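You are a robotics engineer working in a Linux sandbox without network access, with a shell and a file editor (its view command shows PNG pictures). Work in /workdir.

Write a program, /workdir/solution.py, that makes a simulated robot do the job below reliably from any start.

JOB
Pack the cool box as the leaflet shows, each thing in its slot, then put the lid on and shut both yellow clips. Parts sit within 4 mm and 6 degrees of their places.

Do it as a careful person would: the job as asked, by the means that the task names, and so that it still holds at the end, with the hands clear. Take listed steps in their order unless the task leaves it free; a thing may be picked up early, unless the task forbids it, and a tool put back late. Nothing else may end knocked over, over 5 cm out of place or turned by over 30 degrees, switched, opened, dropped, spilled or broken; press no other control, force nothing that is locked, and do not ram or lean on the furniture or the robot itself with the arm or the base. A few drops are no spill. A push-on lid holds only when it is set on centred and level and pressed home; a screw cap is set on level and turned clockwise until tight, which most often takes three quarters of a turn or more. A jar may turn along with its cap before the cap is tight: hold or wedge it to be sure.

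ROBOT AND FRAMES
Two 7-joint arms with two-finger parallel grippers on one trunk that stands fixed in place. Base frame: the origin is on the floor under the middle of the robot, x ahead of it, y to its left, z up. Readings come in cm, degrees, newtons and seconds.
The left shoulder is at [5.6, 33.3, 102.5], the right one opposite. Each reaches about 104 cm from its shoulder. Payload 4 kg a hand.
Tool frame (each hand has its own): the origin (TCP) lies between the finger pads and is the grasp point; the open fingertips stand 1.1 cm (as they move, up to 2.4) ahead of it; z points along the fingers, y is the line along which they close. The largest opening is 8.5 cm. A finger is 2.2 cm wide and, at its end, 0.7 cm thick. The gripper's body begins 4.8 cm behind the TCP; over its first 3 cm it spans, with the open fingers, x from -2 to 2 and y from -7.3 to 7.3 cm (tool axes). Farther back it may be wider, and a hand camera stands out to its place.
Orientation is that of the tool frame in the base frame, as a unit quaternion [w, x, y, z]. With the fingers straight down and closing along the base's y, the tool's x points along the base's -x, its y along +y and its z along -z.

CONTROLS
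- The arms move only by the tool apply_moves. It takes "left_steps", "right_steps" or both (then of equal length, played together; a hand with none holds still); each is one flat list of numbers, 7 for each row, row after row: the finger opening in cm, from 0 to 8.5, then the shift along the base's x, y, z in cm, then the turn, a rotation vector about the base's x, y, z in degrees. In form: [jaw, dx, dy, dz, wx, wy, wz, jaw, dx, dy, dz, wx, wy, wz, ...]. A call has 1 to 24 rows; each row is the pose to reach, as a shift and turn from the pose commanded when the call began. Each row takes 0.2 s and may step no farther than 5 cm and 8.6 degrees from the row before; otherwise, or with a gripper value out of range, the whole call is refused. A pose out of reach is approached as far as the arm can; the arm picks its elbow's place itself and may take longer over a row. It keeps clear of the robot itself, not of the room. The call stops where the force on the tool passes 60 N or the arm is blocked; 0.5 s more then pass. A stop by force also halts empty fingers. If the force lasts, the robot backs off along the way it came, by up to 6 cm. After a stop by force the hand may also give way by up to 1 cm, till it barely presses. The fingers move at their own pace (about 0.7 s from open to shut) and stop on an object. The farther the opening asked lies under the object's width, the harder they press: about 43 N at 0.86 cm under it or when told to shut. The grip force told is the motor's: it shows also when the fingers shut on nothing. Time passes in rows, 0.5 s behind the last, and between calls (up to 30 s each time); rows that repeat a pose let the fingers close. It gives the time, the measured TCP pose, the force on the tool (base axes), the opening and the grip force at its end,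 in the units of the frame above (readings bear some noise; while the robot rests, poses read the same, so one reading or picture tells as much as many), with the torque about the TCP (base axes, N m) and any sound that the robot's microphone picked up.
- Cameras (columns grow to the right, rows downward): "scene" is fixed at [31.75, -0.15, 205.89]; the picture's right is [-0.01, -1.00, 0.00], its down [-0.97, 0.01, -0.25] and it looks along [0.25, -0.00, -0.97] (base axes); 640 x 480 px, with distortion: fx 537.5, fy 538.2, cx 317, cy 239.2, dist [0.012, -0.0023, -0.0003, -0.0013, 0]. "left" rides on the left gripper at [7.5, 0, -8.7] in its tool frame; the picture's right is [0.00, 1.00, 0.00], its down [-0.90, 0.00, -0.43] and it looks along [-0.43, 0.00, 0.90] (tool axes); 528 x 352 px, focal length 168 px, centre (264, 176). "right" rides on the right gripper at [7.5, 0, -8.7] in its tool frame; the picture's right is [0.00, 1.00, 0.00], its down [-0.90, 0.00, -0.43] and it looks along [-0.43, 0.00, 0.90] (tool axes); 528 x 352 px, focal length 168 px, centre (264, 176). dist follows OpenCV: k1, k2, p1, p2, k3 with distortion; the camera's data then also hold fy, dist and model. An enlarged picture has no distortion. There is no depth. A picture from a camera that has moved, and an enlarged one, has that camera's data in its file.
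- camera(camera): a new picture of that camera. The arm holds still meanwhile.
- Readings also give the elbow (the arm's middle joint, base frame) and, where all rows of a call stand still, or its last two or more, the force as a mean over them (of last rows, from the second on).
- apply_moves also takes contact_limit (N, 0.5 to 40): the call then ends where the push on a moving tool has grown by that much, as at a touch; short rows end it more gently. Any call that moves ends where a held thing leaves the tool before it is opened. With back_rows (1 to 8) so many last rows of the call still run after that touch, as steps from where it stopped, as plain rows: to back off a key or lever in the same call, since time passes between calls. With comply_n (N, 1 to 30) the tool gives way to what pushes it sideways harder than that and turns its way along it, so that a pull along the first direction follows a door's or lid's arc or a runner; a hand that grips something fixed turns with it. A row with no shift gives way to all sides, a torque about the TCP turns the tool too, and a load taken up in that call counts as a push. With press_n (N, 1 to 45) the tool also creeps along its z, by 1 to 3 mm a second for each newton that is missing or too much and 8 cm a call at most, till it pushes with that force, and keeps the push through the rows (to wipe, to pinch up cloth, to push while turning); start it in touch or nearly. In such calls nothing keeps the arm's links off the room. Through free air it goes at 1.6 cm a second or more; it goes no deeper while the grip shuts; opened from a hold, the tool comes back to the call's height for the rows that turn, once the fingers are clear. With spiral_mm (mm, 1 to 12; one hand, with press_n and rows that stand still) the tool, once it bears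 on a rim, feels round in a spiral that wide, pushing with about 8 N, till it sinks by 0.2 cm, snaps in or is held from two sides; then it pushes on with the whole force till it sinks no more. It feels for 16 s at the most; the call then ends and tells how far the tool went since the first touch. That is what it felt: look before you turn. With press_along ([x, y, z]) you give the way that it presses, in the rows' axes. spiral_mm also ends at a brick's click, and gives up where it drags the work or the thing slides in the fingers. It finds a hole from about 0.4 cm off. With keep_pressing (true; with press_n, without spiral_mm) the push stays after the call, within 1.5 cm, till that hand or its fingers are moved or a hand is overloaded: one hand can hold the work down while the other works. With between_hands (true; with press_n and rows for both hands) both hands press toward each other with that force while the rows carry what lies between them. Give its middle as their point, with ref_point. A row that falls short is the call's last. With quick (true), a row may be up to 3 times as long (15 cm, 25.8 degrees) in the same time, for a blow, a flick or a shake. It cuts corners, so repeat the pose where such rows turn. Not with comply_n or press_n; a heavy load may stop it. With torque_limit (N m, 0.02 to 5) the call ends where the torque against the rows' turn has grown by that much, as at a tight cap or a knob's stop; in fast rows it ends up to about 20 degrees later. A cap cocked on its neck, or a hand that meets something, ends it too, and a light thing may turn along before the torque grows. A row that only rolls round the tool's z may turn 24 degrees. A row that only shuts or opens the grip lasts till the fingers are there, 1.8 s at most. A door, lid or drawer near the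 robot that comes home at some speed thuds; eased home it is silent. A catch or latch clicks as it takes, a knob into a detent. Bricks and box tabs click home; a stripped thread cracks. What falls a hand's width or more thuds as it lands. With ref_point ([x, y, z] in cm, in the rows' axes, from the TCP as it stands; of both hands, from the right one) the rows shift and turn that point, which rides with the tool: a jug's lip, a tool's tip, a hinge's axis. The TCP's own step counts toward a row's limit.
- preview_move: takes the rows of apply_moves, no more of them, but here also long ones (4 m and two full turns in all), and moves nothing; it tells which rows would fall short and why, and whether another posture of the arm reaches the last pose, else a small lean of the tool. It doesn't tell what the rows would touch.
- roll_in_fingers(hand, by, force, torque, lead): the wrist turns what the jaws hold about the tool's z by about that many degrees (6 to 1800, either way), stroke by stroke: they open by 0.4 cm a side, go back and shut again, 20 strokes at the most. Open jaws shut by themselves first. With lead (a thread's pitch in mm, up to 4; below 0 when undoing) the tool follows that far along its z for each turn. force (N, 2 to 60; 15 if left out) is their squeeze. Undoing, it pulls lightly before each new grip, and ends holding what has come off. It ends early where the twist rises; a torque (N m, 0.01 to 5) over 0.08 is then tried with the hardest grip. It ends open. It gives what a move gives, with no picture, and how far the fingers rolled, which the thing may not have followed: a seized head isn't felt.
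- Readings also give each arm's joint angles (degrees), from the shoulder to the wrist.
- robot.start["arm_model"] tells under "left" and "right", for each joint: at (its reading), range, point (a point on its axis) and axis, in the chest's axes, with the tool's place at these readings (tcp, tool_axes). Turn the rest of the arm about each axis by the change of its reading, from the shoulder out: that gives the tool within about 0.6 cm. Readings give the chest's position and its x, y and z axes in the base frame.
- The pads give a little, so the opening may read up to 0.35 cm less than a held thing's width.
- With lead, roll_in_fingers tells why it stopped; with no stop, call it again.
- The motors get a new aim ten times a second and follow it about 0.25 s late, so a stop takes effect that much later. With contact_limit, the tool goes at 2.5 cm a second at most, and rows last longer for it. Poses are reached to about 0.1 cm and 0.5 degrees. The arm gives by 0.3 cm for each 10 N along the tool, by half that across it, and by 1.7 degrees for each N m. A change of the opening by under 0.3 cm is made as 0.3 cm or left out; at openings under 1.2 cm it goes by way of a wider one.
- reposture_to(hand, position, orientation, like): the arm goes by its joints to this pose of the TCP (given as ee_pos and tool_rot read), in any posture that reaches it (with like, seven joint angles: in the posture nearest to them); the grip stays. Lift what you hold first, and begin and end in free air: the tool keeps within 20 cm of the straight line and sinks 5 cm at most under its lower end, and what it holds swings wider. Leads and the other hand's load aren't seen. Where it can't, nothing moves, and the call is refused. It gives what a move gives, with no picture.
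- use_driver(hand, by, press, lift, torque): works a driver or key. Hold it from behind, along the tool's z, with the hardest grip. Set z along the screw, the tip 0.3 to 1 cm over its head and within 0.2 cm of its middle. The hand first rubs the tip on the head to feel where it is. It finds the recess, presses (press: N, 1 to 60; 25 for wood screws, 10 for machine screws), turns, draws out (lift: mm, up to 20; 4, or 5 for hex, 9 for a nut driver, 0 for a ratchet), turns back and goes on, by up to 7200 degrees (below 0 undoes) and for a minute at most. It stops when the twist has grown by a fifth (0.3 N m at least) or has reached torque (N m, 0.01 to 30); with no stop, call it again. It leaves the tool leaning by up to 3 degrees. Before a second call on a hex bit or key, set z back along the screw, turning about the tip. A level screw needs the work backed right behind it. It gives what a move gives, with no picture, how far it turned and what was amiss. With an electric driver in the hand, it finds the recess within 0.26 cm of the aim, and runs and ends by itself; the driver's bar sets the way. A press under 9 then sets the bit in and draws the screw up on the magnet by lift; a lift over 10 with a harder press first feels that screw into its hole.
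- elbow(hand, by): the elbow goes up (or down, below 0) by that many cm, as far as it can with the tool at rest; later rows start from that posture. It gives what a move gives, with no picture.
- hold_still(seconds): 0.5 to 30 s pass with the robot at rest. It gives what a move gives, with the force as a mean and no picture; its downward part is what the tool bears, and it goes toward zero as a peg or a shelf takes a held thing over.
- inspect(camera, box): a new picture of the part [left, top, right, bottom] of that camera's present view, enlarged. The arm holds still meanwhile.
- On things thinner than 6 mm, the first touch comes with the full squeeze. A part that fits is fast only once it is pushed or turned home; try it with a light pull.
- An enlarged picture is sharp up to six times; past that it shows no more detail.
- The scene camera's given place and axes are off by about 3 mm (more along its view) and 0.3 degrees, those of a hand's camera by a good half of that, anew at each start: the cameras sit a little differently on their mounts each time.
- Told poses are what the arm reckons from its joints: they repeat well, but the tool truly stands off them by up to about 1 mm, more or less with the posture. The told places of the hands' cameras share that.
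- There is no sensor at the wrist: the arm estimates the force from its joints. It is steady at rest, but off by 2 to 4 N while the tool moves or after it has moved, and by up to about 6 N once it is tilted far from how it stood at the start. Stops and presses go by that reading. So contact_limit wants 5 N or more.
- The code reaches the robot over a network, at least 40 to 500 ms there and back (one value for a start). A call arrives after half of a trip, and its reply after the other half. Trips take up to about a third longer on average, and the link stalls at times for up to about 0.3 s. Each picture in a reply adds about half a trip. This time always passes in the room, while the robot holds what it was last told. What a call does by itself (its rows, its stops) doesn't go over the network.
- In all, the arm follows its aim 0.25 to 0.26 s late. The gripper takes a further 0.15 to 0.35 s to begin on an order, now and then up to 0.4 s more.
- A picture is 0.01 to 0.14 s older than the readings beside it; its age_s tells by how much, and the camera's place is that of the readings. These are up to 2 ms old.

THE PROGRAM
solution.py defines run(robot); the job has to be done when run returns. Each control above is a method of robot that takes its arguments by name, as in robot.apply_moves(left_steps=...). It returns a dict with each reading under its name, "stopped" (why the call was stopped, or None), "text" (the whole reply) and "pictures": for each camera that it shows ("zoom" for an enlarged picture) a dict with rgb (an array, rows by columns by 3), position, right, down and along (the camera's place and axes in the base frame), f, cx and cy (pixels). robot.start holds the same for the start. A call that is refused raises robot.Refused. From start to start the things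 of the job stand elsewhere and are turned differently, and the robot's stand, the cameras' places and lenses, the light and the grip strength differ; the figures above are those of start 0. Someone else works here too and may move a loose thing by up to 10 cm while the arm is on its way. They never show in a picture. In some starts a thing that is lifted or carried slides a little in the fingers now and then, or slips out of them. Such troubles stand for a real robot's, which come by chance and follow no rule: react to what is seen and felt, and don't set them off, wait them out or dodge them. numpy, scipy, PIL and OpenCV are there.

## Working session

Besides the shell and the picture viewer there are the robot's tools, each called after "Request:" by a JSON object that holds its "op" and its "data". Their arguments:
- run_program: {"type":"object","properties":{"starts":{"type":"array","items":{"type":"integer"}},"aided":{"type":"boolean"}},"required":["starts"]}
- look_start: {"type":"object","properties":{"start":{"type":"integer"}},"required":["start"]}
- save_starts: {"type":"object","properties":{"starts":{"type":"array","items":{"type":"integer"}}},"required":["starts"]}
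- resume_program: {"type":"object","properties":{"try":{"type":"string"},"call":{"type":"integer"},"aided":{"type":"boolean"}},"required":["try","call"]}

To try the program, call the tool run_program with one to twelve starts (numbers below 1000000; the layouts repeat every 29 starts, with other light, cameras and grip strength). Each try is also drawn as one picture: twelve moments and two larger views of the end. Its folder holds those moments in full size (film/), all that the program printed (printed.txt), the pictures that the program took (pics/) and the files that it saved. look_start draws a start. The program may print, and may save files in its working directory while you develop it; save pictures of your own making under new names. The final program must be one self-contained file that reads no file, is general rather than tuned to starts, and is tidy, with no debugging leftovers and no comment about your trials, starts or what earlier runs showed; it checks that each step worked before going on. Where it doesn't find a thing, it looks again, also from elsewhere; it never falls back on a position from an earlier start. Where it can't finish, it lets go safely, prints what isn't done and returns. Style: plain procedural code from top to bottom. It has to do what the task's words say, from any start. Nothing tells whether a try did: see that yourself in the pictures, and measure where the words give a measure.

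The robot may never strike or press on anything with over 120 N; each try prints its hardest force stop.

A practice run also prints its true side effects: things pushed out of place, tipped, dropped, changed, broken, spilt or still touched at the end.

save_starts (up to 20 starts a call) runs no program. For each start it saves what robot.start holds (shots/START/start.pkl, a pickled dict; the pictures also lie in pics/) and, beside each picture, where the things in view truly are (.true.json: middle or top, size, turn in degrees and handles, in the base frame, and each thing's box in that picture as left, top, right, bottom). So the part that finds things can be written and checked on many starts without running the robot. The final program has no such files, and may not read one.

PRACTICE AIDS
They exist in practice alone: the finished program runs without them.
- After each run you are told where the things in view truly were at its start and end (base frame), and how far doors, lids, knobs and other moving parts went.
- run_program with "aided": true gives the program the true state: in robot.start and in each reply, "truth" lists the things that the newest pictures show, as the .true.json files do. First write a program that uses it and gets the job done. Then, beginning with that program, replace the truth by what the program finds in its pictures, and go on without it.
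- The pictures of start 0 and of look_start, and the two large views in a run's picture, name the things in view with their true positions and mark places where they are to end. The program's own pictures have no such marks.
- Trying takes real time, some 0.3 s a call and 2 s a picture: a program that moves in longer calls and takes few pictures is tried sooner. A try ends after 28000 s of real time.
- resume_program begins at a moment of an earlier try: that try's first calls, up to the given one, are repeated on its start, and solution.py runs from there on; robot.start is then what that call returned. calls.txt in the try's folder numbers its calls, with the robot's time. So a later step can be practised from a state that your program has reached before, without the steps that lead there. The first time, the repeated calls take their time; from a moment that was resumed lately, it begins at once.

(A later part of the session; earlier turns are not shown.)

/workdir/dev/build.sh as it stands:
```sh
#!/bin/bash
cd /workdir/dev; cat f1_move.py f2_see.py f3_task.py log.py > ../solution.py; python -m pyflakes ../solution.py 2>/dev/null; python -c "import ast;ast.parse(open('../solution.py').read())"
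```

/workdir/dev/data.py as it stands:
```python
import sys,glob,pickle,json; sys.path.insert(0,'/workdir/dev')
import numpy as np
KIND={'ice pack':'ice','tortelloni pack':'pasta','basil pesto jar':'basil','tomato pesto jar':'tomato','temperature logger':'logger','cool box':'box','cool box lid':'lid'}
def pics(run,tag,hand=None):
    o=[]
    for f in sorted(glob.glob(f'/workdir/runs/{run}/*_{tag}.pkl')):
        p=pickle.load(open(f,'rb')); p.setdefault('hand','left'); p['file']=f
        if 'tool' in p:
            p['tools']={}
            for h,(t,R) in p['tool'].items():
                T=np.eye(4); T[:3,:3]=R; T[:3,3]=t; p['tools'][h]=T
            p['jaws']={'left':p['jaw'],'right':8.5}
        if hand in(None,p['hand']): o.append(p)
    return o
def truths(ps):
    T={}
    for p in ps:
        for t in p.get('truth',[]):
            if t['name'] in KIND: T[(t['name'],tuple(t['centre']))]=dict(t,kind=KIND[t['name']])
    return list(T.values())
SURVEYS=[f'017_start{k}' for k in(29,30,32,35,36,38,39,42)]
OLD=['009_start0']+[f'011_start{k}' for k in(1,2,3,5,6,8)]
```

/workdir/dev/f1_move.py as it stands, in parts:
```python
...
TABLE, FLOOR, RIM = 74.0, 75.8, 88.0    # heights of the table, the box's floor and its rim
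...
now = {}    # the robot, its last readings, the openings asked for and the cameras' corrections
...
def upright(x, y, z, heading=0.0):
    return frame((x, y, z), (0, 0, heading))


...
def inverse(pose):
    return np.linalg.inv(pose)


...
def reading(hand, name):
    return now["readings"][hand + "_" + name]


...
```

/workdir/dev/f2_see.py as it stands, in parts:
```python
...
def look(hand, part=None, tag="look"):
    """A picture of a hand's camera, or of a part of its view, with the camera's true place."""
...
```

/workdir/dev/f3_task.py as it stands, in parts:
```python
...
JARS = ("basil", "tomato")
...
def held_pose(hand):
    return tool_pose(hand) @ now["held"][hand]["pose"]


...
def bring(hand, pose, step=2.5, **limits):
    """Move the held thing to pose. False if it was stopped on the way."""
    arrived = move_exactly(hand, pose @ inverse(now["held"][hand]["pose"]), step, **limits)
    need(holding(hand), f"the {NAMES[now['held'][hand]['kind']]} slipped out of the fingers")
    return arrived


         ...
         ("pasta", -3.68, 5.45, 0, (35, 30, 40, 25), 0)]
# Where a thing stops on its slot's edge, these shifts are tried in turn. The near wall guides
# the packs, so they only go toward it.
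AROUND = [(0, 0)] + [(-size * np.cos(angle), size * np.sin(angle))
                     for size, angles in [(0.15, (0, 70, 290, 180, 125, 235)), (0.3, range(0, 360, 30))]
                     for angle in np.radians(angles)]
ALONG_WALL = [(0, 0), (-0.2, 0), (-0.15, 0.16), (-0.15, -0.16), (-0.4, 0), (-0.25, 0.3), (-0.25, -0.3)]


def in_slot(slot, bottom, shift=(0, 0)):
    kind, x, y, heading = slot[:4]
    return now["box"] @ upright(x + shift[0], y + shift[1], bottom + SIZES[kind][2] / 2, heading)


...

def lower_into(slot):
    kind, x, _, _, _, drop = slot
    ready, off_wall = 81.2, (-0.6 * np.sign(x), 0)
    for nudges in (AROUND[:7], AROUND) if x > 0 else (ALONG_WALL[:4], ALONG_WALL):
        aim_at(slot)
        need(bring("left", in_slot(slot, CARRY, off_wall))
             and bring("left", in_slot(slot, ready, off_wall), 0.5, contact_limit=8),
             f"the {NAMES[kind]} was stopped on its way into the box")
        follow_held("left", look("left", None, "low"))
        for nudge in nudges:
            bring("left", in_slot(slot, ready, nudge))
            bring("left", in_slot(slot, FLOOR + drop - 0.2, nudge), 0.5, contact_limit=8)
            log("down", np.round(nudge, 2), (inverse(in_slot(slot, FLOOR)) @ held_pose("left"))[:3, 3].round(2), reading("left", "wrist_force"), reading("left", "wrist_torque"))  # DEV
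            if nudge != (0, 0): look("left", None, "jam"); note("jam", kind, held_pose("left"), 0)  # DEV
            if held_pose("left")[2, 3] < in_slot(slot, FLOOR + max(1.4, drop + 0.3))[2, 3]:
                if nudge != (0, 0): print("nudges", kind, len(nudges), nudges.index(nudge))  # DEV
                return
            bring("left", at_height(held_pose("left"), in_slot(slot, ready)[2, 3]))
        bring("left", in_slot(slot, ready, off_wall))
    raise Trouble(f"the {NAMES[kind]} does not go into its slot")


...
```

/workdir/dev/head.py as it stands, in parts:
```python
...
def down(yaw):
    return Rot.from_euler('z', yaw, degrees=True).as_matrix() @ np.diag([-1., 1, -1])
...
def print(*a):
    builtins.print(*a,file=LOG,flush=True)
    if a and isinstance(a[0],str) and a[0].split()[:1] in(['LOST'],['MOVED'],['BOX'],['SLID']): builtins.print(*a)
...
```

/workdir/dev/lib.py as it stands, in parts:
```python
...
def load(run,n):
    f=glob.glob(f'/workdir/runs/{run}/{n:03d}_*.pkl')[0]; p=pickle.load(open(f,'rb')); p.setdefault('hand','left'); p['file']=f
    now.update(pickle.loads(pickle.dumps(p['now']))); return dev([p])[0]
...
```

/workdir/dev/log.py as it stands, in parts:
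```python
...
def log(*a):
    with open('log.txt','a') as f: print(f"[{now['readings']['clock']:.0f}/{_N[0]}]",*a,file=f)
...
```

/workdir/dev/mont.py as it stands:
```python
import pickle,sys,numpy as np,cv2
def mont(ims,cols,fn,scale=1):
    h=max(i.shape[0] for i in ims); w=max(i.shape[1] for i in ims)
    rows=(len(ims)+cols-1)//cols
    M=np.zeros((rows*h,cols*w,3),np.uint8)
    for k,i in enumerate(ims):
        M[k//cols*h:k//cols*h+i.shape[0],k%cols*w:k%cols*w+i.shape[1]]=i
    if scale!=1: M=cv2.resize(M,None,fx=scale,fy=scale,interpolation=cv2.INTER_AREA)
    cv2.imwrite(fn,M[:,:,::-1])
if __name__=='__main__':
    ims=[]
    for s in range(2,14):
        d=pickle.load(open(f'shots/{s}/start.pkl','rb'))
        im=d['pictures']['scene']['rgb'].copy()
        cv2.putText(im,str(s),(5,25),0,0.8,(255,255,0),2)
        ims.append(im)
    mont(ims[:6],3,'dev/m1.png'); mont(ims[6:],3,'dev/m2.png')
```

```bash
cd /workdir/dev; cat > t_bx.py <<'E'
from lib import *
import os
for run in sys.argv[1:]:
    last=None
    for f in sorted(glob.glob(f'/workdir/runs/{run}/*_*.pkl')):
        p=pickle.load(open(f,'rb')); t=[t for t in p.get('truth',[]) if t['name']=='cool box']
        if t and (t[0]['centre'],t[0]['yaw'])!=last: last=(t[0]['centre'],t[0]['yaw']); print(os.path.basename(f),last)
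E
python t_bx.py 027_start174; awk '/DONE pack slot 9/,0' ../runs/027_start174/log.txt | cut -c1-210; echo; awk '/DONE pack slot 9/,/DONE put/' ../runs/027_start175/log.txt | cut -c1-210
```

```text
001_boxview.pkl ([70.1, -5.1, 81.0], -100.0)
104_lidon.pkl ([70.3, -4.5, 81.0], -100.0)
[697/92] DONE pack slot 9 (tortelloni pack)
[705/93]   find box 0.99 err [ 2.7 -0.4 -0.3] yaw 0.0 tilt 0.0/0
[709/94]   cal box 1.00 err [ 2.3 -0.6  0. ] yaw 0.0 tilt 0.0/0 [0.   0.   0.07] [-0.03  0.01  0.  ]
[709/94] DONE measure the cool box with the right camera
[713/95]   find box 0.99 err [ 2.2 -0.2 -0.6] yaw 0.1 tilt 0.0/0
[717/96]   survey lid 1.00 err [ 2.1 -0.3  0. ] yaw -0.5 tilt 0.0/0 1.0
[723/97]   follow box 1.00 err [-0.2  2.7  0. ] yaw 0.1 tilt 0.0/0
[732/98]   hover lid 0.97 err [2.7 0.3 0. ] yaw -0.4 tilt 0.0/0
[741/99]   around lid 1.00 err [2.1 0.5 0. ] yaw -0.4 tilt 0.0/0
[744/100]   grip lid 1.00 err [2.1 0.2 0.2] yaw -0.2 tilt 0.1/0 1.8 29.1 [-0.1  0.  -0.3 -0.  -0.1 -0.2] [-0.6  0.  -0.   0.   0.1  0. ]
[761/101]   held lid 0.95 err [3.  0.  0.2] yaw 0.2 tilt 0.3/0 [ 0.2 -0.2 -0.5 -0.1 -0.  -0. ] 1.8
[766/101]    move right [ 0.   0.  -3.   0.4 -0.2  0. ] {'contact_limit': 8} stopped in row 14 (right hand): the force on the tool changed by as mu [] [69.97, -5.67, 93.69] [-14.3, 60.7, -54.9, 62.1, 10.9, 53.4
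[766/101] lid down 90.42311002551213 [0.0, -0.7, -3.1] [0.21, 0.0, -0.12] 63.894875765004755
[768/101]    move right [ 0.   0.  -1.5 -0.   0.   0. ] {'contact_limit': 20} stopped in row 8 (right hand): the force on the tool changed by as muc [] [69.94, -5.68, 93.68] [-14.7, 60.7, -55.1, 62.6, 10.7, 52.
[782/102]   lidon lid 0.99 err [ 0.3 -1.8  0.3] yaw 0.1 tilt 0.2/0 [-1.4 -1.9  0.3 -0.2  0.1 -0. ]
[782/102] DONE put the lid on
[783/103]   lidon lid 0.99 err [ 0.1 -1.7  0.3] yaw 0.1 tilt 0.1/0 [-0.1  0.2  0.3 -0.1  0.   0. ]
[816/103]    move right [ 0.2  1.1  0.1  0.2 -0.   0.1] {'contact_limit': 6} stopped in row 12 (right hand): the force on the tool changed by as mu ['heard: click'] [66.18, -23.14, 89.87] [-51.3, 70.3, -67.7, 9
[816/103] clip right True [ -0.   -16.07  89.61] [-1.3, -4.8, 0.8]
[828/104]   lidon lid 0.91 err [ 0.4 -1.7  0.4] yaw 0.1 tilt 0.1/0 [ 6.5 -0.9  0.4 -0.1  0.  -0.1]
[828/104] hook [1. 1. 1.]
[828/104] DONE shut the right clip
[836/105]   lidon lid 0.91 err [ 0.1  0.5 -0.7] yaw -0.1 tilt 0.0/0 [ 0.5 -1.2 -0.7 -0.  -0.  -0.1]
[866/105]    move left [-0.1 -1.1  0.1 -0.1  0.   0. ] {'contact_limit': 6}  ['heard: click'] [72.43, 13.84, 89.85] [-30.0, 69.4, -54.4, 71.9, -14.4, 41.1, 92.9]
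[866/105] clip left True [ 0.03 15.97 89.58] [0.7, 6.4, -1.7]
[878/106]   lidon lid 0.86 err [ 0.   0.5 -0.5] yaw -0.1 tilt 0.1/0 [-0.1  0.1 -0.5 -0.1 -0.1 -0. ]
[878/106] hook [1. 1. 1.]
[878/106] DONE shut the left clip

[724/83] DONE pack slot 9 (tortelloni pack)
[733/84]   find box 1.00 err [-0.2 -1.1  0.3] yaw 0.2 tilt 0.0/0
[738/85]   cal box 1.00 err [-0.2 -1.4  0. ] yaw 0.2 tilt 0.0/0 [0.   0.   0.32] [0.   0.02 0.  ]
[738/85] DONE measure the cool box with the right camera
[742/86]   find box 1.00 err [ 0.  -1.3  0.2] yaw 0.2 tilt 0.0/0
[746/87]   survey lid 1.00 err [ 0.8 -1.6  0. ] yaw 0.2 tilt 0.0/0 1.0
[752/88]   follow box 1.00 err [ 2.7 -0.1  0. ] yaw 0.2 tilt 0.0/0
[763/89]   hover lid 1.00 err [ 1.3 -2.6  0. ] yaw 0.1 tilt 0.0/0
[773/90]   around lid 0.00 err [24.2 81.7  0. ] yaw 0.1 tilt 0.0/0
[773/90] TROUBLE the lid is not where it was seen
[784/92]   lidon lid 0.00 err [  19.7 -163.3  132. ] yaw -1.0 tilt 0.0/0 [-278.7  -16.8    0.     0.     0.    92.8]
[786/93]   lidon lid 0.37 err [  45.2 -182.8  129. ] yaw -2.3 tilt 1.7/0 [-259.3    5.4   -3.     0.5   -1.8   91.5]
[790/94]   lidon lid 0.00 err [  -1.4 -130.4  132. ] yaw -1.0 tilt 0.0/0 [-310.6  -39.4    0.     0.     0.    92.8]
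[793/95]   find box 1.00 err [-0.1 -1.1 -0.2] yaw 0.2 tilt 0.0/0
[797/96]   survey lid 1.00 err [ 0.6 -1.5  0. ] yaw 0.1 tilt 0.0/0 1.0
[803/97]   follow box 1.00 err [2.6 0.2 0. ] yaw 0.2 tilt 0.0/0
[813/98]   hover lid 1.00 err [ 1.2 -2.8  0. ] yaw 0.0 tilt 0.0/0
[823/99]   around lid 1.00 err [ 1.  -2.7  0. ] yaw 0.0 tilt 0.0/0
[826/100]   grip lid 1.00 err [ 0.7 -3.1  0.2] yaw 0.0 tilt 0.1/0 1.79 36.7 [ 0.   0.  -0.2 -0.  -0.   0.1] [-0.2 -2.5  0.3  0.  -0.1  0. ]
[846/101]   held lid 0.99 err [ 1.7 -2.2  0. ] yaw 0.3 tilt 0.4/0 [-0.6 -0.4  0.1 -0.2  0.2  0.1] 1.79
[854/101]    move right [-0.   0.1 -3.   0.2  0.2 -0.1] {'contact_limit': 8} stopped in row 13 (right hand): the force on the tool changed by as mu [] [66.48, -4.76, 93.67] [-15.6, 57.5, -54.9, 70.1, 9.8, 49.1,
[854/101] lid down 90.42891487651221 [-0.2, 0.1, -0.3] [-0.23, 0.06, -0.29] 61.288409658782406
[856/101]    move right [ 0.   0.  -1.5  0.  -0.   0. ] {'contact_limit': 20} stopped in row 8 (right hand): the force on the tool changed by as muc [] [66.54, -4.78, 93.64] [-15.7, 57.6, -55.0, 70.1, 9.6, 49.0
[872/102]   lidon lid 1.00 err [-1.6 -0.5  0.4] yaw 0.2 tilt 0.1/0 [-2.7  1.   0.4  0.1 -0.1  0. ]
[872/102] DONE put the lid on
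```

```bash
cd /workdir/dev; python - <<'E'
s=open('f3_task.py').read()
def rep(a,b):
    global s
    assert s.count(a)==1,a
    s=s.replace(a,b)
rep('''# Where a thing stops on its slot's edge, these shifts are tried in turn. The near wall guides
# the packs, so they only go toward it.
''','''# Where a thing stops on its slot's edge, these shifts are tried in turn, each round after a new look.
# The near wall guides the packs, so they only go toward it. The lightly held pasta soon turns in the fingers.
''')
rep('''(-0.25, 0.3), (-0.25, -0.3)]
''','''(-0.25, 0.3), (-0.25, -0.3)]
ROUNDS = {"ice": [ALONG_WALL[:4], ALONG_WALL], "pasta": [ALONG_WALL[:4]],
          **dict.fromkeys((*JARS, "logger"), [AROUND[:7], AROUND])}
''')
rep('''def lower_into(slot):
    kind, x, _, _, _, drop = slot
    ready, off_wall = 81.2, (-0.6 * np.sign(x), 0)
    for nudges in (AROUND[:7], AROUND) if x > 0 else (ALONG_WALL[:4], ALONG_WALL):''','''def sink(slot, nudge):
    """Lower the held thing, and once more if it is stopped below the slot's edge. True if it is down."""
    drop = slot[5]
    for _ in range(2):
        bring("left", in_slot(slot, FLOOR + drop - 0.2, nudge), 0.5, contact_limit=8)
        log("down", np.round(nudge, 2), (inverse(in_slot(slot, FLOOR)) @ held_pose("left"))[:3, 3].round(2), reading("left", "wrist_force"), reading("left", "wrist_torque"))  # DEV
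        height = held_pose("left")[2, 3] - in_slot(slot, FLOOR)[2, 3]
        if height < max(1.4, drop + 0.3):
            return True
        if height > 3:
            break
    return False


def lower_into(slot):
    kind, x = slot[:2]
    ready, off_wall = 81.2, (-0.6 * np.sign(x), 0)
    for nudges in ROUNDS[kind]:''')
a=s.index('''            bring("left", in_slot(slot, FLOOR + drop - 0.2, nudge), 0.5, contact_limit=8)
            log(''')
b=s.index('''                if nudge != (0, 0): print(''')
s=s[:a]+'''            if sink(slot, nudge):
'''+s[b:]
open('f3_task.py','w').write(s)
E
sed -n '/^def sink/,/^def seated/p' f3_task.py
cat > x_lid.py <<'E'

_lower=lower_lid; _done=[0]
def lower_lid(hand):
    if _done[0]: return _lower(hand)
    _done[0]=1; rng=np.random.default_rng(int(now['readings']['clock']*100))
    a=rng.uniform(0,2*np.pi); r=rng.uniform(0.5,1.3); box=now['box']
    now['box']=box@upright(r*np.cos(a),r*np.sin(a),0,rng.normal(0,1)); print('offset',round(r,2),round(np.degrees(a)))
    try: _lower(hand)
    finally:
        if rng.random()<0.5: now['box']=box; print('box known')
def pack(index): pass
E
cat f1_move.py f2_see.py f3_task.py log.py x_lid.py > ../solution.py
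```

```text
def sink(slot, nudge):
    """Lower the held thing, and once more if it is stopped below the slot's edge. True if it is down."""
    drop = slot[5]
    for _ in range(2):
        bring("left", in_slot(slot, FLOOR + drop - 0.2, nudge), 0.5, contact_limit=8)
        log("down", np.round(nudge, 2), (inverse(in_slot(slot, FLOOR)) @ held_pose("left"))[:3, 3].round(2), reading("left", "wrist_force"), reading("left", "wrist_torque"))  # DEV
        height = held_pose("left")[2, 3] - in_slot(slot, FLOOR)[2, 3]
        if height < max(1.4, drop + 0.3):
            return True
        if height > 3:
            break
    return False


def lower_into(slot):
    kind, x = slot[:2]
    ready, off_wall = 81.2, (-0.6 * np.sign(x), 0)
    for nudges in ROUNDS[kind]:
        aim_at(slot)
        need(bring("left", in_slot(slot, CARRY, off_wall))
             and bring("left", in_slot(slot, ready, off_wall), 0.5, contact_limit=8),
             f"the {NAMES[kind]} was stopped on its way into the box")
        follow_held("left", look("left", None, "low"))
        for nudge in nudges:
            bring("left", in_slot(slot, ready, nudge))
            if sink(slot, nudge):
                if nudge != (0, 0): print("nudges", kind, len(nudges), nudges.index(nudge))  # DEV
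                return
            bring("left", at_height(held_pose("left"), in_slot(slot, ready)[2, 3]))
        bring("left", in_slot(slot, ready, off_wall))
    raise Trouble(f"the {NAMES[kind]} does not go into its slot")


def seated(slot):
```

Request:
{"op": "run_program", "data": {"starts": [184,185,186,187,188,180,177,174], "aided": true}}

```text
start 184: the program ran to its end; ended at 336 s after 158 calls; force stops 0; side effects: none; picture: runs/028_start184/film.png
truly, at the start (base frame, cm): cool box middle [71.0, -4.1, 81.0], turned -102.0 degrees; ice pack middle [83.0, 19.5, 79.5], turned -97.0 degrees; ice pack middle [67.2, 48.7, 79.5], turned -92.0 degrees; ice pack middle [62.0, 27.6, 79.5], turned 1.0 degrees; tortelloni pack middle [74.3, 28.9, 79.5], turned -84.0 degrees; tortelloni pack middle [76.1, 37.3, 79.5], turned -87.0 degrees; basil pesto jar middle [55.2, 20.3, 78.0], turned -86.0 degrees; tomato pesto jar middle [55.7, 30.1, 78.0], turned -93.0 degrees; basil pesto jar middle [57.2, 41.6, 78.0], turned -99.0 degrees; temperature logger middle [63.7, 42.6, 78.4], turned -176.0 degrees; cool box lid middle [67.5, -43.3, 77.2], turned 3.0 degrees; cool box right clip middle [67.1, -21.8, 84.6], turned to 115.0 degrees (shut 0.0, open 115.0)
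truly, at the end (base frame, cm): cool box middle [71.0, -4.1, 81.0], turned -102.0 degrees; ice pack middle [83.0, 19.5, 79.5], turned -97.0 degrees; ice pack middle [67.2, 48.7, 79.5], turned -92.0 degrees; ice pack middle [62.0, 27.6, 79.5], turned 1.0 degrees; tortelloni pack middle [74.3, 28.9, 79.5], turned -84.0 degrees; tortelloni pack middle [76.1, 37.3, 79.5], turned -87.0 degrees; basil pesto jar middle [55.2, 20.3, 78.0], turned -86.0 degrees; tomato pesto jar middle [55.7, 30.1, 78.0], turned -93.0 degrees; basil pesto jar middle [57.2, 41.6, 78.0], turned -99.0 degrees; temperature logger middle [63.7, 42.6, 78.4], turned -176.0 degrees; cool box lid middle [71.1, -4.2, 90.4], turned 78.0 degrees; cool box right clip middle [67.7, -19.2, 88.3], turned to -0.0 degrees (shut 0.0, open 115.0)
truly, parts that move: cool box right clip turns from 0 (shut) to 115 (open) degrees: 115 at the start, -0 to 115 on the way, -0 at the end; cool box left clip turns from 0 (shut) to 115 (open) degrees: 115 at the start, 115 to 115 on the way, 115 at the end
offset 0.78 263
box known
Trouble: the lid is not seen seated
Trouble: the fingers did not get under the clip
Trouble: the fingers did not get under the clip
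Trouble: the fingers did not get under the clip
Trouble: the fingers did not get under the clip
Trouble: the fingers did not get under the clip
Not done: shut the left clip

start 185: the program ran to its end; ended at 441 s after 186 calls; force stops 0; side effects: none; picture: runs/028_start185/film.png
truly, at the start (base frame, cm): cool box middle [65.6, -4.1, 81.0], turned -97.0 degrees; ice pack middle [80.1, 17.8, 79.5], turned -99.0 degrees; ice pack middle [75.0, 48.3, 79.5], turned -111.0 degrees; ice pack middle [64.7, 26.0, 79.5], turned -10.0 degrees; tortelloni pack middle [78.7, 28.9, 79.5], turned -96.0 degrees; tortelloni pack middle [79.8, 37.3, 79.5], turned -87.0 degrees; basil pesto jar middle [56.5, 19.8, 78.0], turned -57.0 degrees; tomato pesto jar middle [54.6, 30.0, 78.0], turned -85.0 degrees; basil pesto jar middle [55.6, 37.9, 78.0], turned -102.0 degrees; temperature logger middle [64.1, 38.0, 78.4], turned -179.0 degrees; cool box lid middle [66.5, -38.6, 77.2], turned 2.0 degrees; cool box right clip middle [63.5, -22.1, 84.6], turned to 115.0 degrees (shut 0.0, open 115.0); cool box left clip middle [67.7, 13.9, 84.6], turned to 115.0 degrees (shut 0.0, open 115.0)
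truly, at the end (base frame, cm): cool box middle [65.6, -4.1, 81.0], turned -97.0 degrees; ice pack middle [80.1, 17.8, 79.5], turned -99.0 degrees; ice pack middle [75.0, 48.3, 79.5], turned -111.0 degrees; ice pack middle [64.7, 26.0, 79.5], turned -10.0 degrees; tortelloni pack middle [78.7, 28.9, 79.5], turned -96.0 degrees; tortelloni pack middle [79.8, 37.3, 79.5], turned -87.0 degrees; basil pesto jar middle [56.5, 19.8, 78.0], turned -57.0 degrees; tomato pesto jar middle [54.6, 30.0, 78.0], turned -85.0 degrees; basil pesto jar middle [55.6, 37.9, 78.0], turned -102.0 degrees; temperature logger middle [64.1, 38.0, 78.4], turned -179.0 degrees; cool box lid middle [65.6, -4.1, 90.4], turned 83.0 degrees; cool box right clip middle [63.8, -19.5, 88.3], turned to -0.0 degrees (shut 0.0, open 115.0)
truly, parts that move: cool box right clip turns from 0 (shut) to 115 (open) degrees: 115 at the start, -0 to 115 on the way, -0 at the end; cool box left clip turns from 0 (shut) to 115 (open) degrees: 115 at the start, 115 to 115 on the way, 115 at the end
offset 1.03 53
Trouble: the lid is not seen seated
Trouble: the lid is not seen seated
Trouble: the fingers did not get under the clip
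Trouble: the fingers did not get under the clip
Trouble: the fingers did not get under the clip
Trouble: the fingers did not get under the clip
Trouble: the fingers did not get under the clip
Not done: shut the left clip

start 186: the program ran to its end; ended at 337 s after 156 calls; force stops 0; side effects: none; picture: runs/028_start186/film.png
truly, at the start (base frame, cm): cool box middle [71.1, -1.3, 81.0], turned -92.0 degrees; ice pack middle [75.6, 20.8, 79.5], turned -91.0 degrees; ice pack middle [75.8, 45.3, 79.5], turned -86.0 degrees; ice pack middle [62.2, 29.2, 79.5], turned 0.0 degrees; tortelloni pack middle [76.7, 28.3, 79.5], turned -91.0 degrees; tortelloni pack middle [74.2, 37.9, 79.5], turned -86.0 degrees; basil pesto jar middle [54.6, 20.6, 78.0], turned -82.0 degrees; tomato pesto jar middle [54.1, 29.6, 78.0], turned -72.0 degrees; basil pesto jar middle [54.6, 40.7, 78.0], turned -85.0 degrees; temperature logger middle [64.4, 45.0, 78.4], turned 179.0 degrees; cool box lid middle [70.7, -41.9, 77.2], turned 15.0 degrees; cool box left clip middle [71.7, 16.8, 84.6], turned to 115.0 degrees (shut 0.0, open 115.0); cool box right clip middle [70.5, -19.4, 84.6], turned to 115.0 degrees (shut 0.0, open 115.0)
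truly, at the end (base frame, cm): cool box middle [70.1, -6.0, 81.0], turned -90.0 degrees; ice pack middle [75.6, 20.8, 79.5], turned -91.0 degrees; ice pack middle [75.8, 45.3, 79.5], turned -86.0 degrees; ice pack middle [62.2, 29.2, 79.5], turned 0.0 degrees; tortelloni pack middle [76.7, 28.4, 79.5], turned -92.0 degrees; tortelloni pack middle [74.2, 37.9, 79.5], turned -86.0 degrees; basil pesto jar middle [54.6, 20.6, 78.0], turned -82.0 degrees; tomato pesto jar middle [54.1, 29.6, 78.0], turned -72.0 degrees; basil pesto jar middle [54.6, 40.7, 78.0], turned -85.0 degrees; temperature logger middle [64.4, 45.0, 78.4], turned 179.0 degrees; cool box lid middle [70.1, -6.1, 90.4], turned 90.0 degrees; cool box right clip middle [70.1, -21.5, 88.3], turned to 0.0 degrees (shut 0.0, open 115.0)
truly, parts that move: cool box left clip turns from 0 (shut) to 115 (open) degrees: 115 at the start, 115 to 115 on the way, 115 at the end; cool box right clip turns from 0 (shut) to 115 (open) degrees: 115 at the start, -0 to 115 on the way, 0 at the end
offset 0.84 111
box known
Trouble: the lid is not seen seated
Trouble: the fingers did not get under the clip
Trouble: the fingers did not get under the clip
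Trouble: the fingers did not get under the clip
Trouble: the fingers did not get under the clip
Trouble: the fingers did not get under the clip
Not done: shut the left clip

start 187: the program ran to its end; ended at 343 s after 154 calls; force stops 0; side effects: none; picture: runs/028_start187/film.png
truly, at the start (base frame, cm): cool box middle [66.3, -2.6, 81.0], turned -96.0 degrees; ice pack middle [78.6, 22.3, 79.5], turned -91.0 degrees; ice pack middle [66.4, 48.4, 79.5], turned -87.0 degrees; ice pack middle [62.7, 28.7, 79.5], turned 4.0 degrees; tortelloni pack middle [77.8, 29.6, 79.5], turned -89.0 degrees; tortelloni pack middle [74.2, 38.1, 79.5], turned -94.0 degrees; basil pesto jar middle [56.6, 19.3, 78.0], turned -88.0 degrees; tomato pesto jar middle [54.4, 28.9, 78.0], turned -93.0 degrees; basil pesto jar middle [57.9, 42.5, 78.0], turned -87.0 degrees; temperature logger middle [57.3, 35.5, 78.4], turned -161.0 degrees; cool box lid middle [71.6, -39.7, 77.2], turned -2.0 degrees; cool box right clip middle [64.4, -20.6, 84.6], turned to 115.0 degrees (shut 0.0, open 115.0); cool box left clip middle [68.2, 15.4, 84.6], turned to 115.0 degrees (shut 0.0, open 115.0)
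truly, at the end (base frame, cm): cool box middle [66.3, -2.6, 81.0], turned -96.0 degrees; ice pack middle [78.6, 22.3, 79.5], turned -91.0 degrees; ice pack middle [66.4, 48.4, 79.5], turned -87.0 degrees; ice pack middle [62.7, 28.7, 79.5], turned 4.0 degrees; tortelloni pack middle [77.8, 29.5, 79.5], turned -179.0 degrees; tortelloni pack middle [74.2, 38.1, 79.5], turned -94.0 degrees; basil pesto jar middle [56.6, 19.3, 78.0], turned -88.0 degrees; tomato pesto jar middle [54.4, 28.9, 78.0], turned -93.0 degrees; basil pesto jar middle [57.9, 42.5, 78.0], turned -87.0 degrees; temperature logger middle [57.3, 35.5, 78.4], turned -161.0 degrees; cool box lid middle [66.4, -2.5, 90.4], turned 84.0 degrees; cool box right clip middle [64.6, -18.0, 88.3], turned to -0.0 degrees (shut 0.0, open 115.0)
truly, parts that move: cool box right clip turns from 0 (shut) to 115 (open) degrees: 115 at the start, -0 to 115 on the way, -0 at the end; cool box left clip turns from 0 (shut) to 115 (open) degrees: 115 at the start, 115 to 115 on the way, 115 at the end
offset 1.21 259
box known
Trouble: the lid is not seen seated
Trouble: the fingers did not get under the clip
Trouble: the fingers did not get under the clip
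Trouble: the fingers did not get under the clip
Trouble: the fingers did not get under the clip
Trouble: the fingers did not get under the clip
Not done: shut the left clip

start 188: the program ran to its end; ended at 453 s after 211 calls; force stops 0; side effects: none; picture: runs/028_start188/film.png
truly, at the start (base frame, cm): cool box middle [67.1, -2.7, 81.0], turned -79.0 degrees; ice pack middle [78.8, 22.3, 79.5], turned -91.0 degrees; ice pack middle [78.7, 46.5, 79.5], turned -111.0 degrees; ice pack middle [63.3, 29.2, 79.5], turned 1.0 degrees; tortelloni pack middle [78.6, 28.9, 79.5], turned -82.0 degrees; tortelloni pack middle [75.5, 37.0, 79.5], turned -90.0 degrees; basil pesto jar middle [53.9, 21.1, 78.0], turned -81.0 degrees; tomato pesto jar middle [56.5, 28.9, 78.0], turned -85.0 degrees; basil pesto jar middle [53.1, 39.1, 78.0], turned -84.0 degrees; temperature logger middle [64.0, 46.3, 78.4], turned -176.0 degrees; cool box lid middle [67.5, -40.4, 77.2], turned -9.0 degrees; cool box left clip middle [63.5, 15.1, 84.6], turned to 115.0 degrees (shut 0.0, open 115.0); cool box right clip middle [70.7, -20.5, 84.6], turned to 115.0 degrees (shut 0.0, open 115.0)
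truly, at the end (base frame, cm): cool box middle [67.1, -2.7, 81.0], turned -79.0 degrees; ice pack middle [78.8, 22.3, 79.5], turned -91.0 degrees; ice pack middle [78.7, 46.5, 79.5], turned -111.0 degrees; ice pack middle [63.3, 29.2, 79.5], turned 1.0 degrees; tortelloni pack middle [78.6, 28.9, 79.5], turned -82.0 degrees; tortelloni pack middle [75.5, 37.0, 79.5], turned -90.0 degrees; basil pesto jar middle [53.9, 21.1, 78.0], turned -81.0 degrees; tomato pesto jar middle [56.5, 28.9, 78.0], turned -85.0 degrees; basil pesto jar middle [53.1, 39.1, 78.0], turned -84.0 degrees; temperature logger middle [64.0, 46.3, 78.4], turned -176.0 degrees; cool box lid middle [67.6, -3.0, 91.1], turned 103.0 degrees
truly, parts that move: cool box left clip turns from 0 (shut) to 115 (open) degrees: 115 at the start, 115 to 115 on the way, 115 at the end; cool box right clip turns from 0 (shut) to 115 (open) degrees: 115 at the start, 115 to 115 on the way, 115 at the end
offset 1.02 300
Trouble: the lid is not seen seated
Trouble: the lid is not seen seated
Trouble: the lid is not seen seated
Trouble: the lid is not seen seated
Trouble: the lid is not seen seated
Not done: put the lid on, shut the right clip, shut the left clip

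start 180: the program ran to its end; ended at 542 s after 242 calls; force stops 0; side effects: none; picture: runs/028_start180/film.png
truly, at the start (base frame, cm): cool box middle [68.8, -3.0, 81.0], turned -72.0 degrees; ice pack middle [74.6, 20.9, 79.5], turned -95.0 degrees; ice pack middle [79.9, 45.2, 79.5], turned -88.0 degrees; ice pack middle [62.2, 28.3, 79.5], turned 5.0 degrees; tortelloni pack middle [74.3, 28.7, 79.5], turned -93.0 degrees; tortelloni pack middle [76.4, 37.6, 79.5], turned -83.0 degrees; basil pesto jar middle [53.3, 21.6, 78.0], turned -92.0 degrees; tomato pesto jar middle [54.8, 30.4, 78.0], turned -94.0 degrees; basil pesto jar middle [55.1, 41.8, 78.0], turned -73.0 degrees; temperature logger middle [64.7, 45.2, 78.4], turned -160.0 degrees; cool box lid middle [72.1, -43.5, 77.2], turned -10.0 degrees; cool box left clip middle [63.2, 14.2, 84.6], turned to 115.0 degrees (shut 0.0, open 115.0); cool box right clip middle [74.5, -20.3, 84.6], turned to 115.0 degrees (shut 0.0, open 115.0)
truly, at the end (base frame, cm): cool box middle [68.3, -3.0, 81.0], turned -71.0 degrees; ice pack middle [74.6, 20.9, 79.5], turned -95.0 degrees; ice pack middle [79.9, 45.2, 79.5], turned -88.0 degrees; ice pack middle [62.2, 28.3, 79.5], turned 5.0 degrees; tortelloni pack middle [74.3, 28.7, 79.5], turned -93.0 degrees; tortelloni pack middle [76.4, 37.6, 79.5], turned -83.0 degrees; basil pesto jar middle [53.3, 21.6, 78.0], turned -92.0 degrees; tomato pesto jar middle [54.8, 30.4, 78.0], turned -94.0 degrees; basil pesto jar middle [55.1, 41.8, 78.0], turned -73.0 degrees; temperature logger middle [64.7, 45.2, 78.4], turned -160.0 degrees; cool box lid middle [68.2, -3.1, 90.4], turned 109.0 degrees
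truly, parts that move: cool box left clip turns from 0 (shut) to 115 (open) degrees: 115 at the start, 115 to 115 on the way, 115 at the end; cool box right clip turns from 0 (shut) to 115 (open) degrees: 115 at the start, -0 to 115 on the way, 0 at the end
offset 0.91 285
box known
Trouble: the lid is not seen seated
Trouble: the lid is not seen seated
Trouble: the lid is not seen seated
Trouble: the fingers did not get under the clip
Trouble: the fingers did not get under the clip
Trouble: the fingers did not get under the clip
Trouble: the fingers did not get under the clip
Trouble: the fingers did not get under the clip
Not done: shut the left clip

start 177: the program ran to its end; ended at 373 s after 165 calls; force stops 0; side effects: none; picture: runs/028_start177/film.png
truly, at the start (base frame, cm): cool box middle [68.3, -3.2, 81.0], turned -75.0 degrees; ice pack middle [75.4, 21.0, 79.5], turned -90.0 degrees; ice pack middle [76.6, 48.1, 79.5], turned -124.0 degrees; ice pack middle [62.3, 29.4, 79.5], turned 7.0 degrees; tortelloni pack middle [81.8, 27.1, 79.5], turned -89.0 degrees; tortelloni pack middle [75.2, 36.1, 79.5], turned -81.0 degrees; basil pesto jar middle [53.1, 21.2, 78.0], turned -85.0 degrees; tomato pesto jar middle [54.0, 29.6, 78.0], turned -83.0 degrees; basil pesto jar middle [57.2, 42.2, 78.0], turned -94.0 degrees; temperature logger middle [63.4, 41.7, 78.4], turned 177.0 degrees; cool box lid middle [68.4, -41.4, 77.2], turned 13.0 degrees; cool box left clip middle [63.4, 14.2, 84.6], turned to 115.0 degrees (shut 0.0, open 115.0); cool box right clip middle [73.1, -20.7, 84.6], turned to 115.0 degrees (shut 0.0, open 115.0)
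truly, at the end (base frame, cm): cool box middle [68.4, -7.2, 81.0], turned -73.0 degrees; ice pack middle [75.4, 21.0, 79.5], turned -90.0 degrees; ice pack middle [76.6, 48.1, 79.5], turned -124.0 degrees; ice pack middle [62.2, 29.4, 79.5], turned 9.0 degrees; tortelloni pack middle [81.8, 27.1, 79.5], turned -89.0 degrees; tortelloni pack middle [75.2, 36.1, 79.5], turned -81.0 degrees; basil pesto jar middle [53.1, 21.2, 78.0], turned -85.0 degrees; tomato pesto jar middle [54.0, 29.6, 78.0], turned -83.0 degrees; basil pesto jar middle [57.2, 42.2, 78.0], turned -94.0 degrees; temperature logger middle [63.4, 41.7, 78.4], turned 177.0 degrees; cool box lid middle [68.5, -7.3, 90.4], turned 107.0 degrees
truly, parts that move: cool box left clip turns from 0 (shut) to 115 (open) degrees: 115 at the start, 115 to 115 on the way, 115 at the end; cool box right clip turns from 0 (shut) to 115 (open) degrees: 115 at the start, -0 to 115 on the way, -0 at the end
offset 0.82 1
Trouble: the lid is not seen seated
Trouble: the fingers did not get under the clip
Trouble: the fingers did not get under the clip
Trouble: the fingers did not get under the clip
Trouble: the fingers did not get under the clip
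Trouble: the fingers did not get under the clip
Not done: shut the left clip

start 174: the program ran to its end; ended at 511 s after 270 calls; force stops 0; side effects: none; picture: runs/028_start174/film.png
truly, at the start (base frame, cm): cool box middle [70.1, -5.1, 81.0], turned -100.0 degrees; ice pack middle [83.6, 20.7, 79.5], turned -106.0 degrees; ice pack middle [67.5, 47.8, 79.5], turned -87.0 degrees; ice pack middle [63.7, 29.0, 79.5], turned -5.0 degrees; tortelloni pack middle [75.3, 28.6, 79.5], turned -92.0 degrees; tortelloni pack middle [78.1, 37.2, 79.5], turned -93.0 degrees; basil pesto jar middle [57.1, 19.6, 78.0], turned -84.0 degrees; tomato pesto jar middle [55.5, 29.6, 78.0], turned -109.0 degrees; basil pesto jar middle [54.2, 41.4, 78.0], turned -63.0 degrees; temperature logger middle [60.5, 42.1, 78.4], turned -165.0 degrees; cool box lid middle [70.0, -41.5, 77.2], turned 0.0 degrees; cool box left clip middle [73.3, 12.8, 84.6], turned to 115.0 degrees (shut 0.0, open 115.0); cool box right clip middle [67.0, -23.0, 84.6], turned to 115.0 degrees (shut 0.0, open 115.0)
truly, at the end (base frame, cm): cool box middle [70.2, -5.1, 81.0], turned -100.0 degrees; ice pack middle [83.6, 20.7, 79.5], turned -106.0 degrees; ice pack middle [67.5, 47.8, 79.5], turned -87.0 degrees; ice pack middle [63.7, 29.0, 79.5], turned -5.0 degrees; tortelloni pack middle [75.3, 28.6, 79.5], turned 178.0 degrees; tortelloni pack middle [78.1, 37.2, 79.5], turned -93.0 degrees; basil pesto jar middle [57.1, 19.6, 78.0], turned -84.0 degrees; tomato pesto jar middle [55.5, 29.6, 78.0], turned -109.0 degrees; basil pesto jar middle [54.2, 41.4, 78.0], turned -63.0 degrees; temperature logger middle [60.5, 42.1, 78.4], turned -165.0 degrees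; cool box lid middle [70.2, -5.2, 90.4], turned 80.0 degrees; cool box right clip middle [67.5, -20.3, 88.3], turned to -0.0 degrees (shut 0.0, open 115.0)
truly, parts that move: cool box left clip turns from 0 (shut) to 115 (open) degrees: 115 at the start, 115 to 115 on the way, 115 at the end; cool box right clip turns from 0 (shut) to 115 (open) degrees: 115 at the start, -0 to 115 on the way, -0 at the end
offset 0.65 102
box known
Trouble: the lid is not seen seated
Trouble: the lid is not seen seated
Trouble: the lid is not seen seated
Trouble: the lid is not seen seated
Trouble: the fingers did not get under the clip
Trouble: the fingers did not get under the clip
Trouble: the fingers did not get under the clip
Trouble: the fingers did not get under the clip
Trouble: the fingers did not get under the clip
Not done: shut the left clip
```

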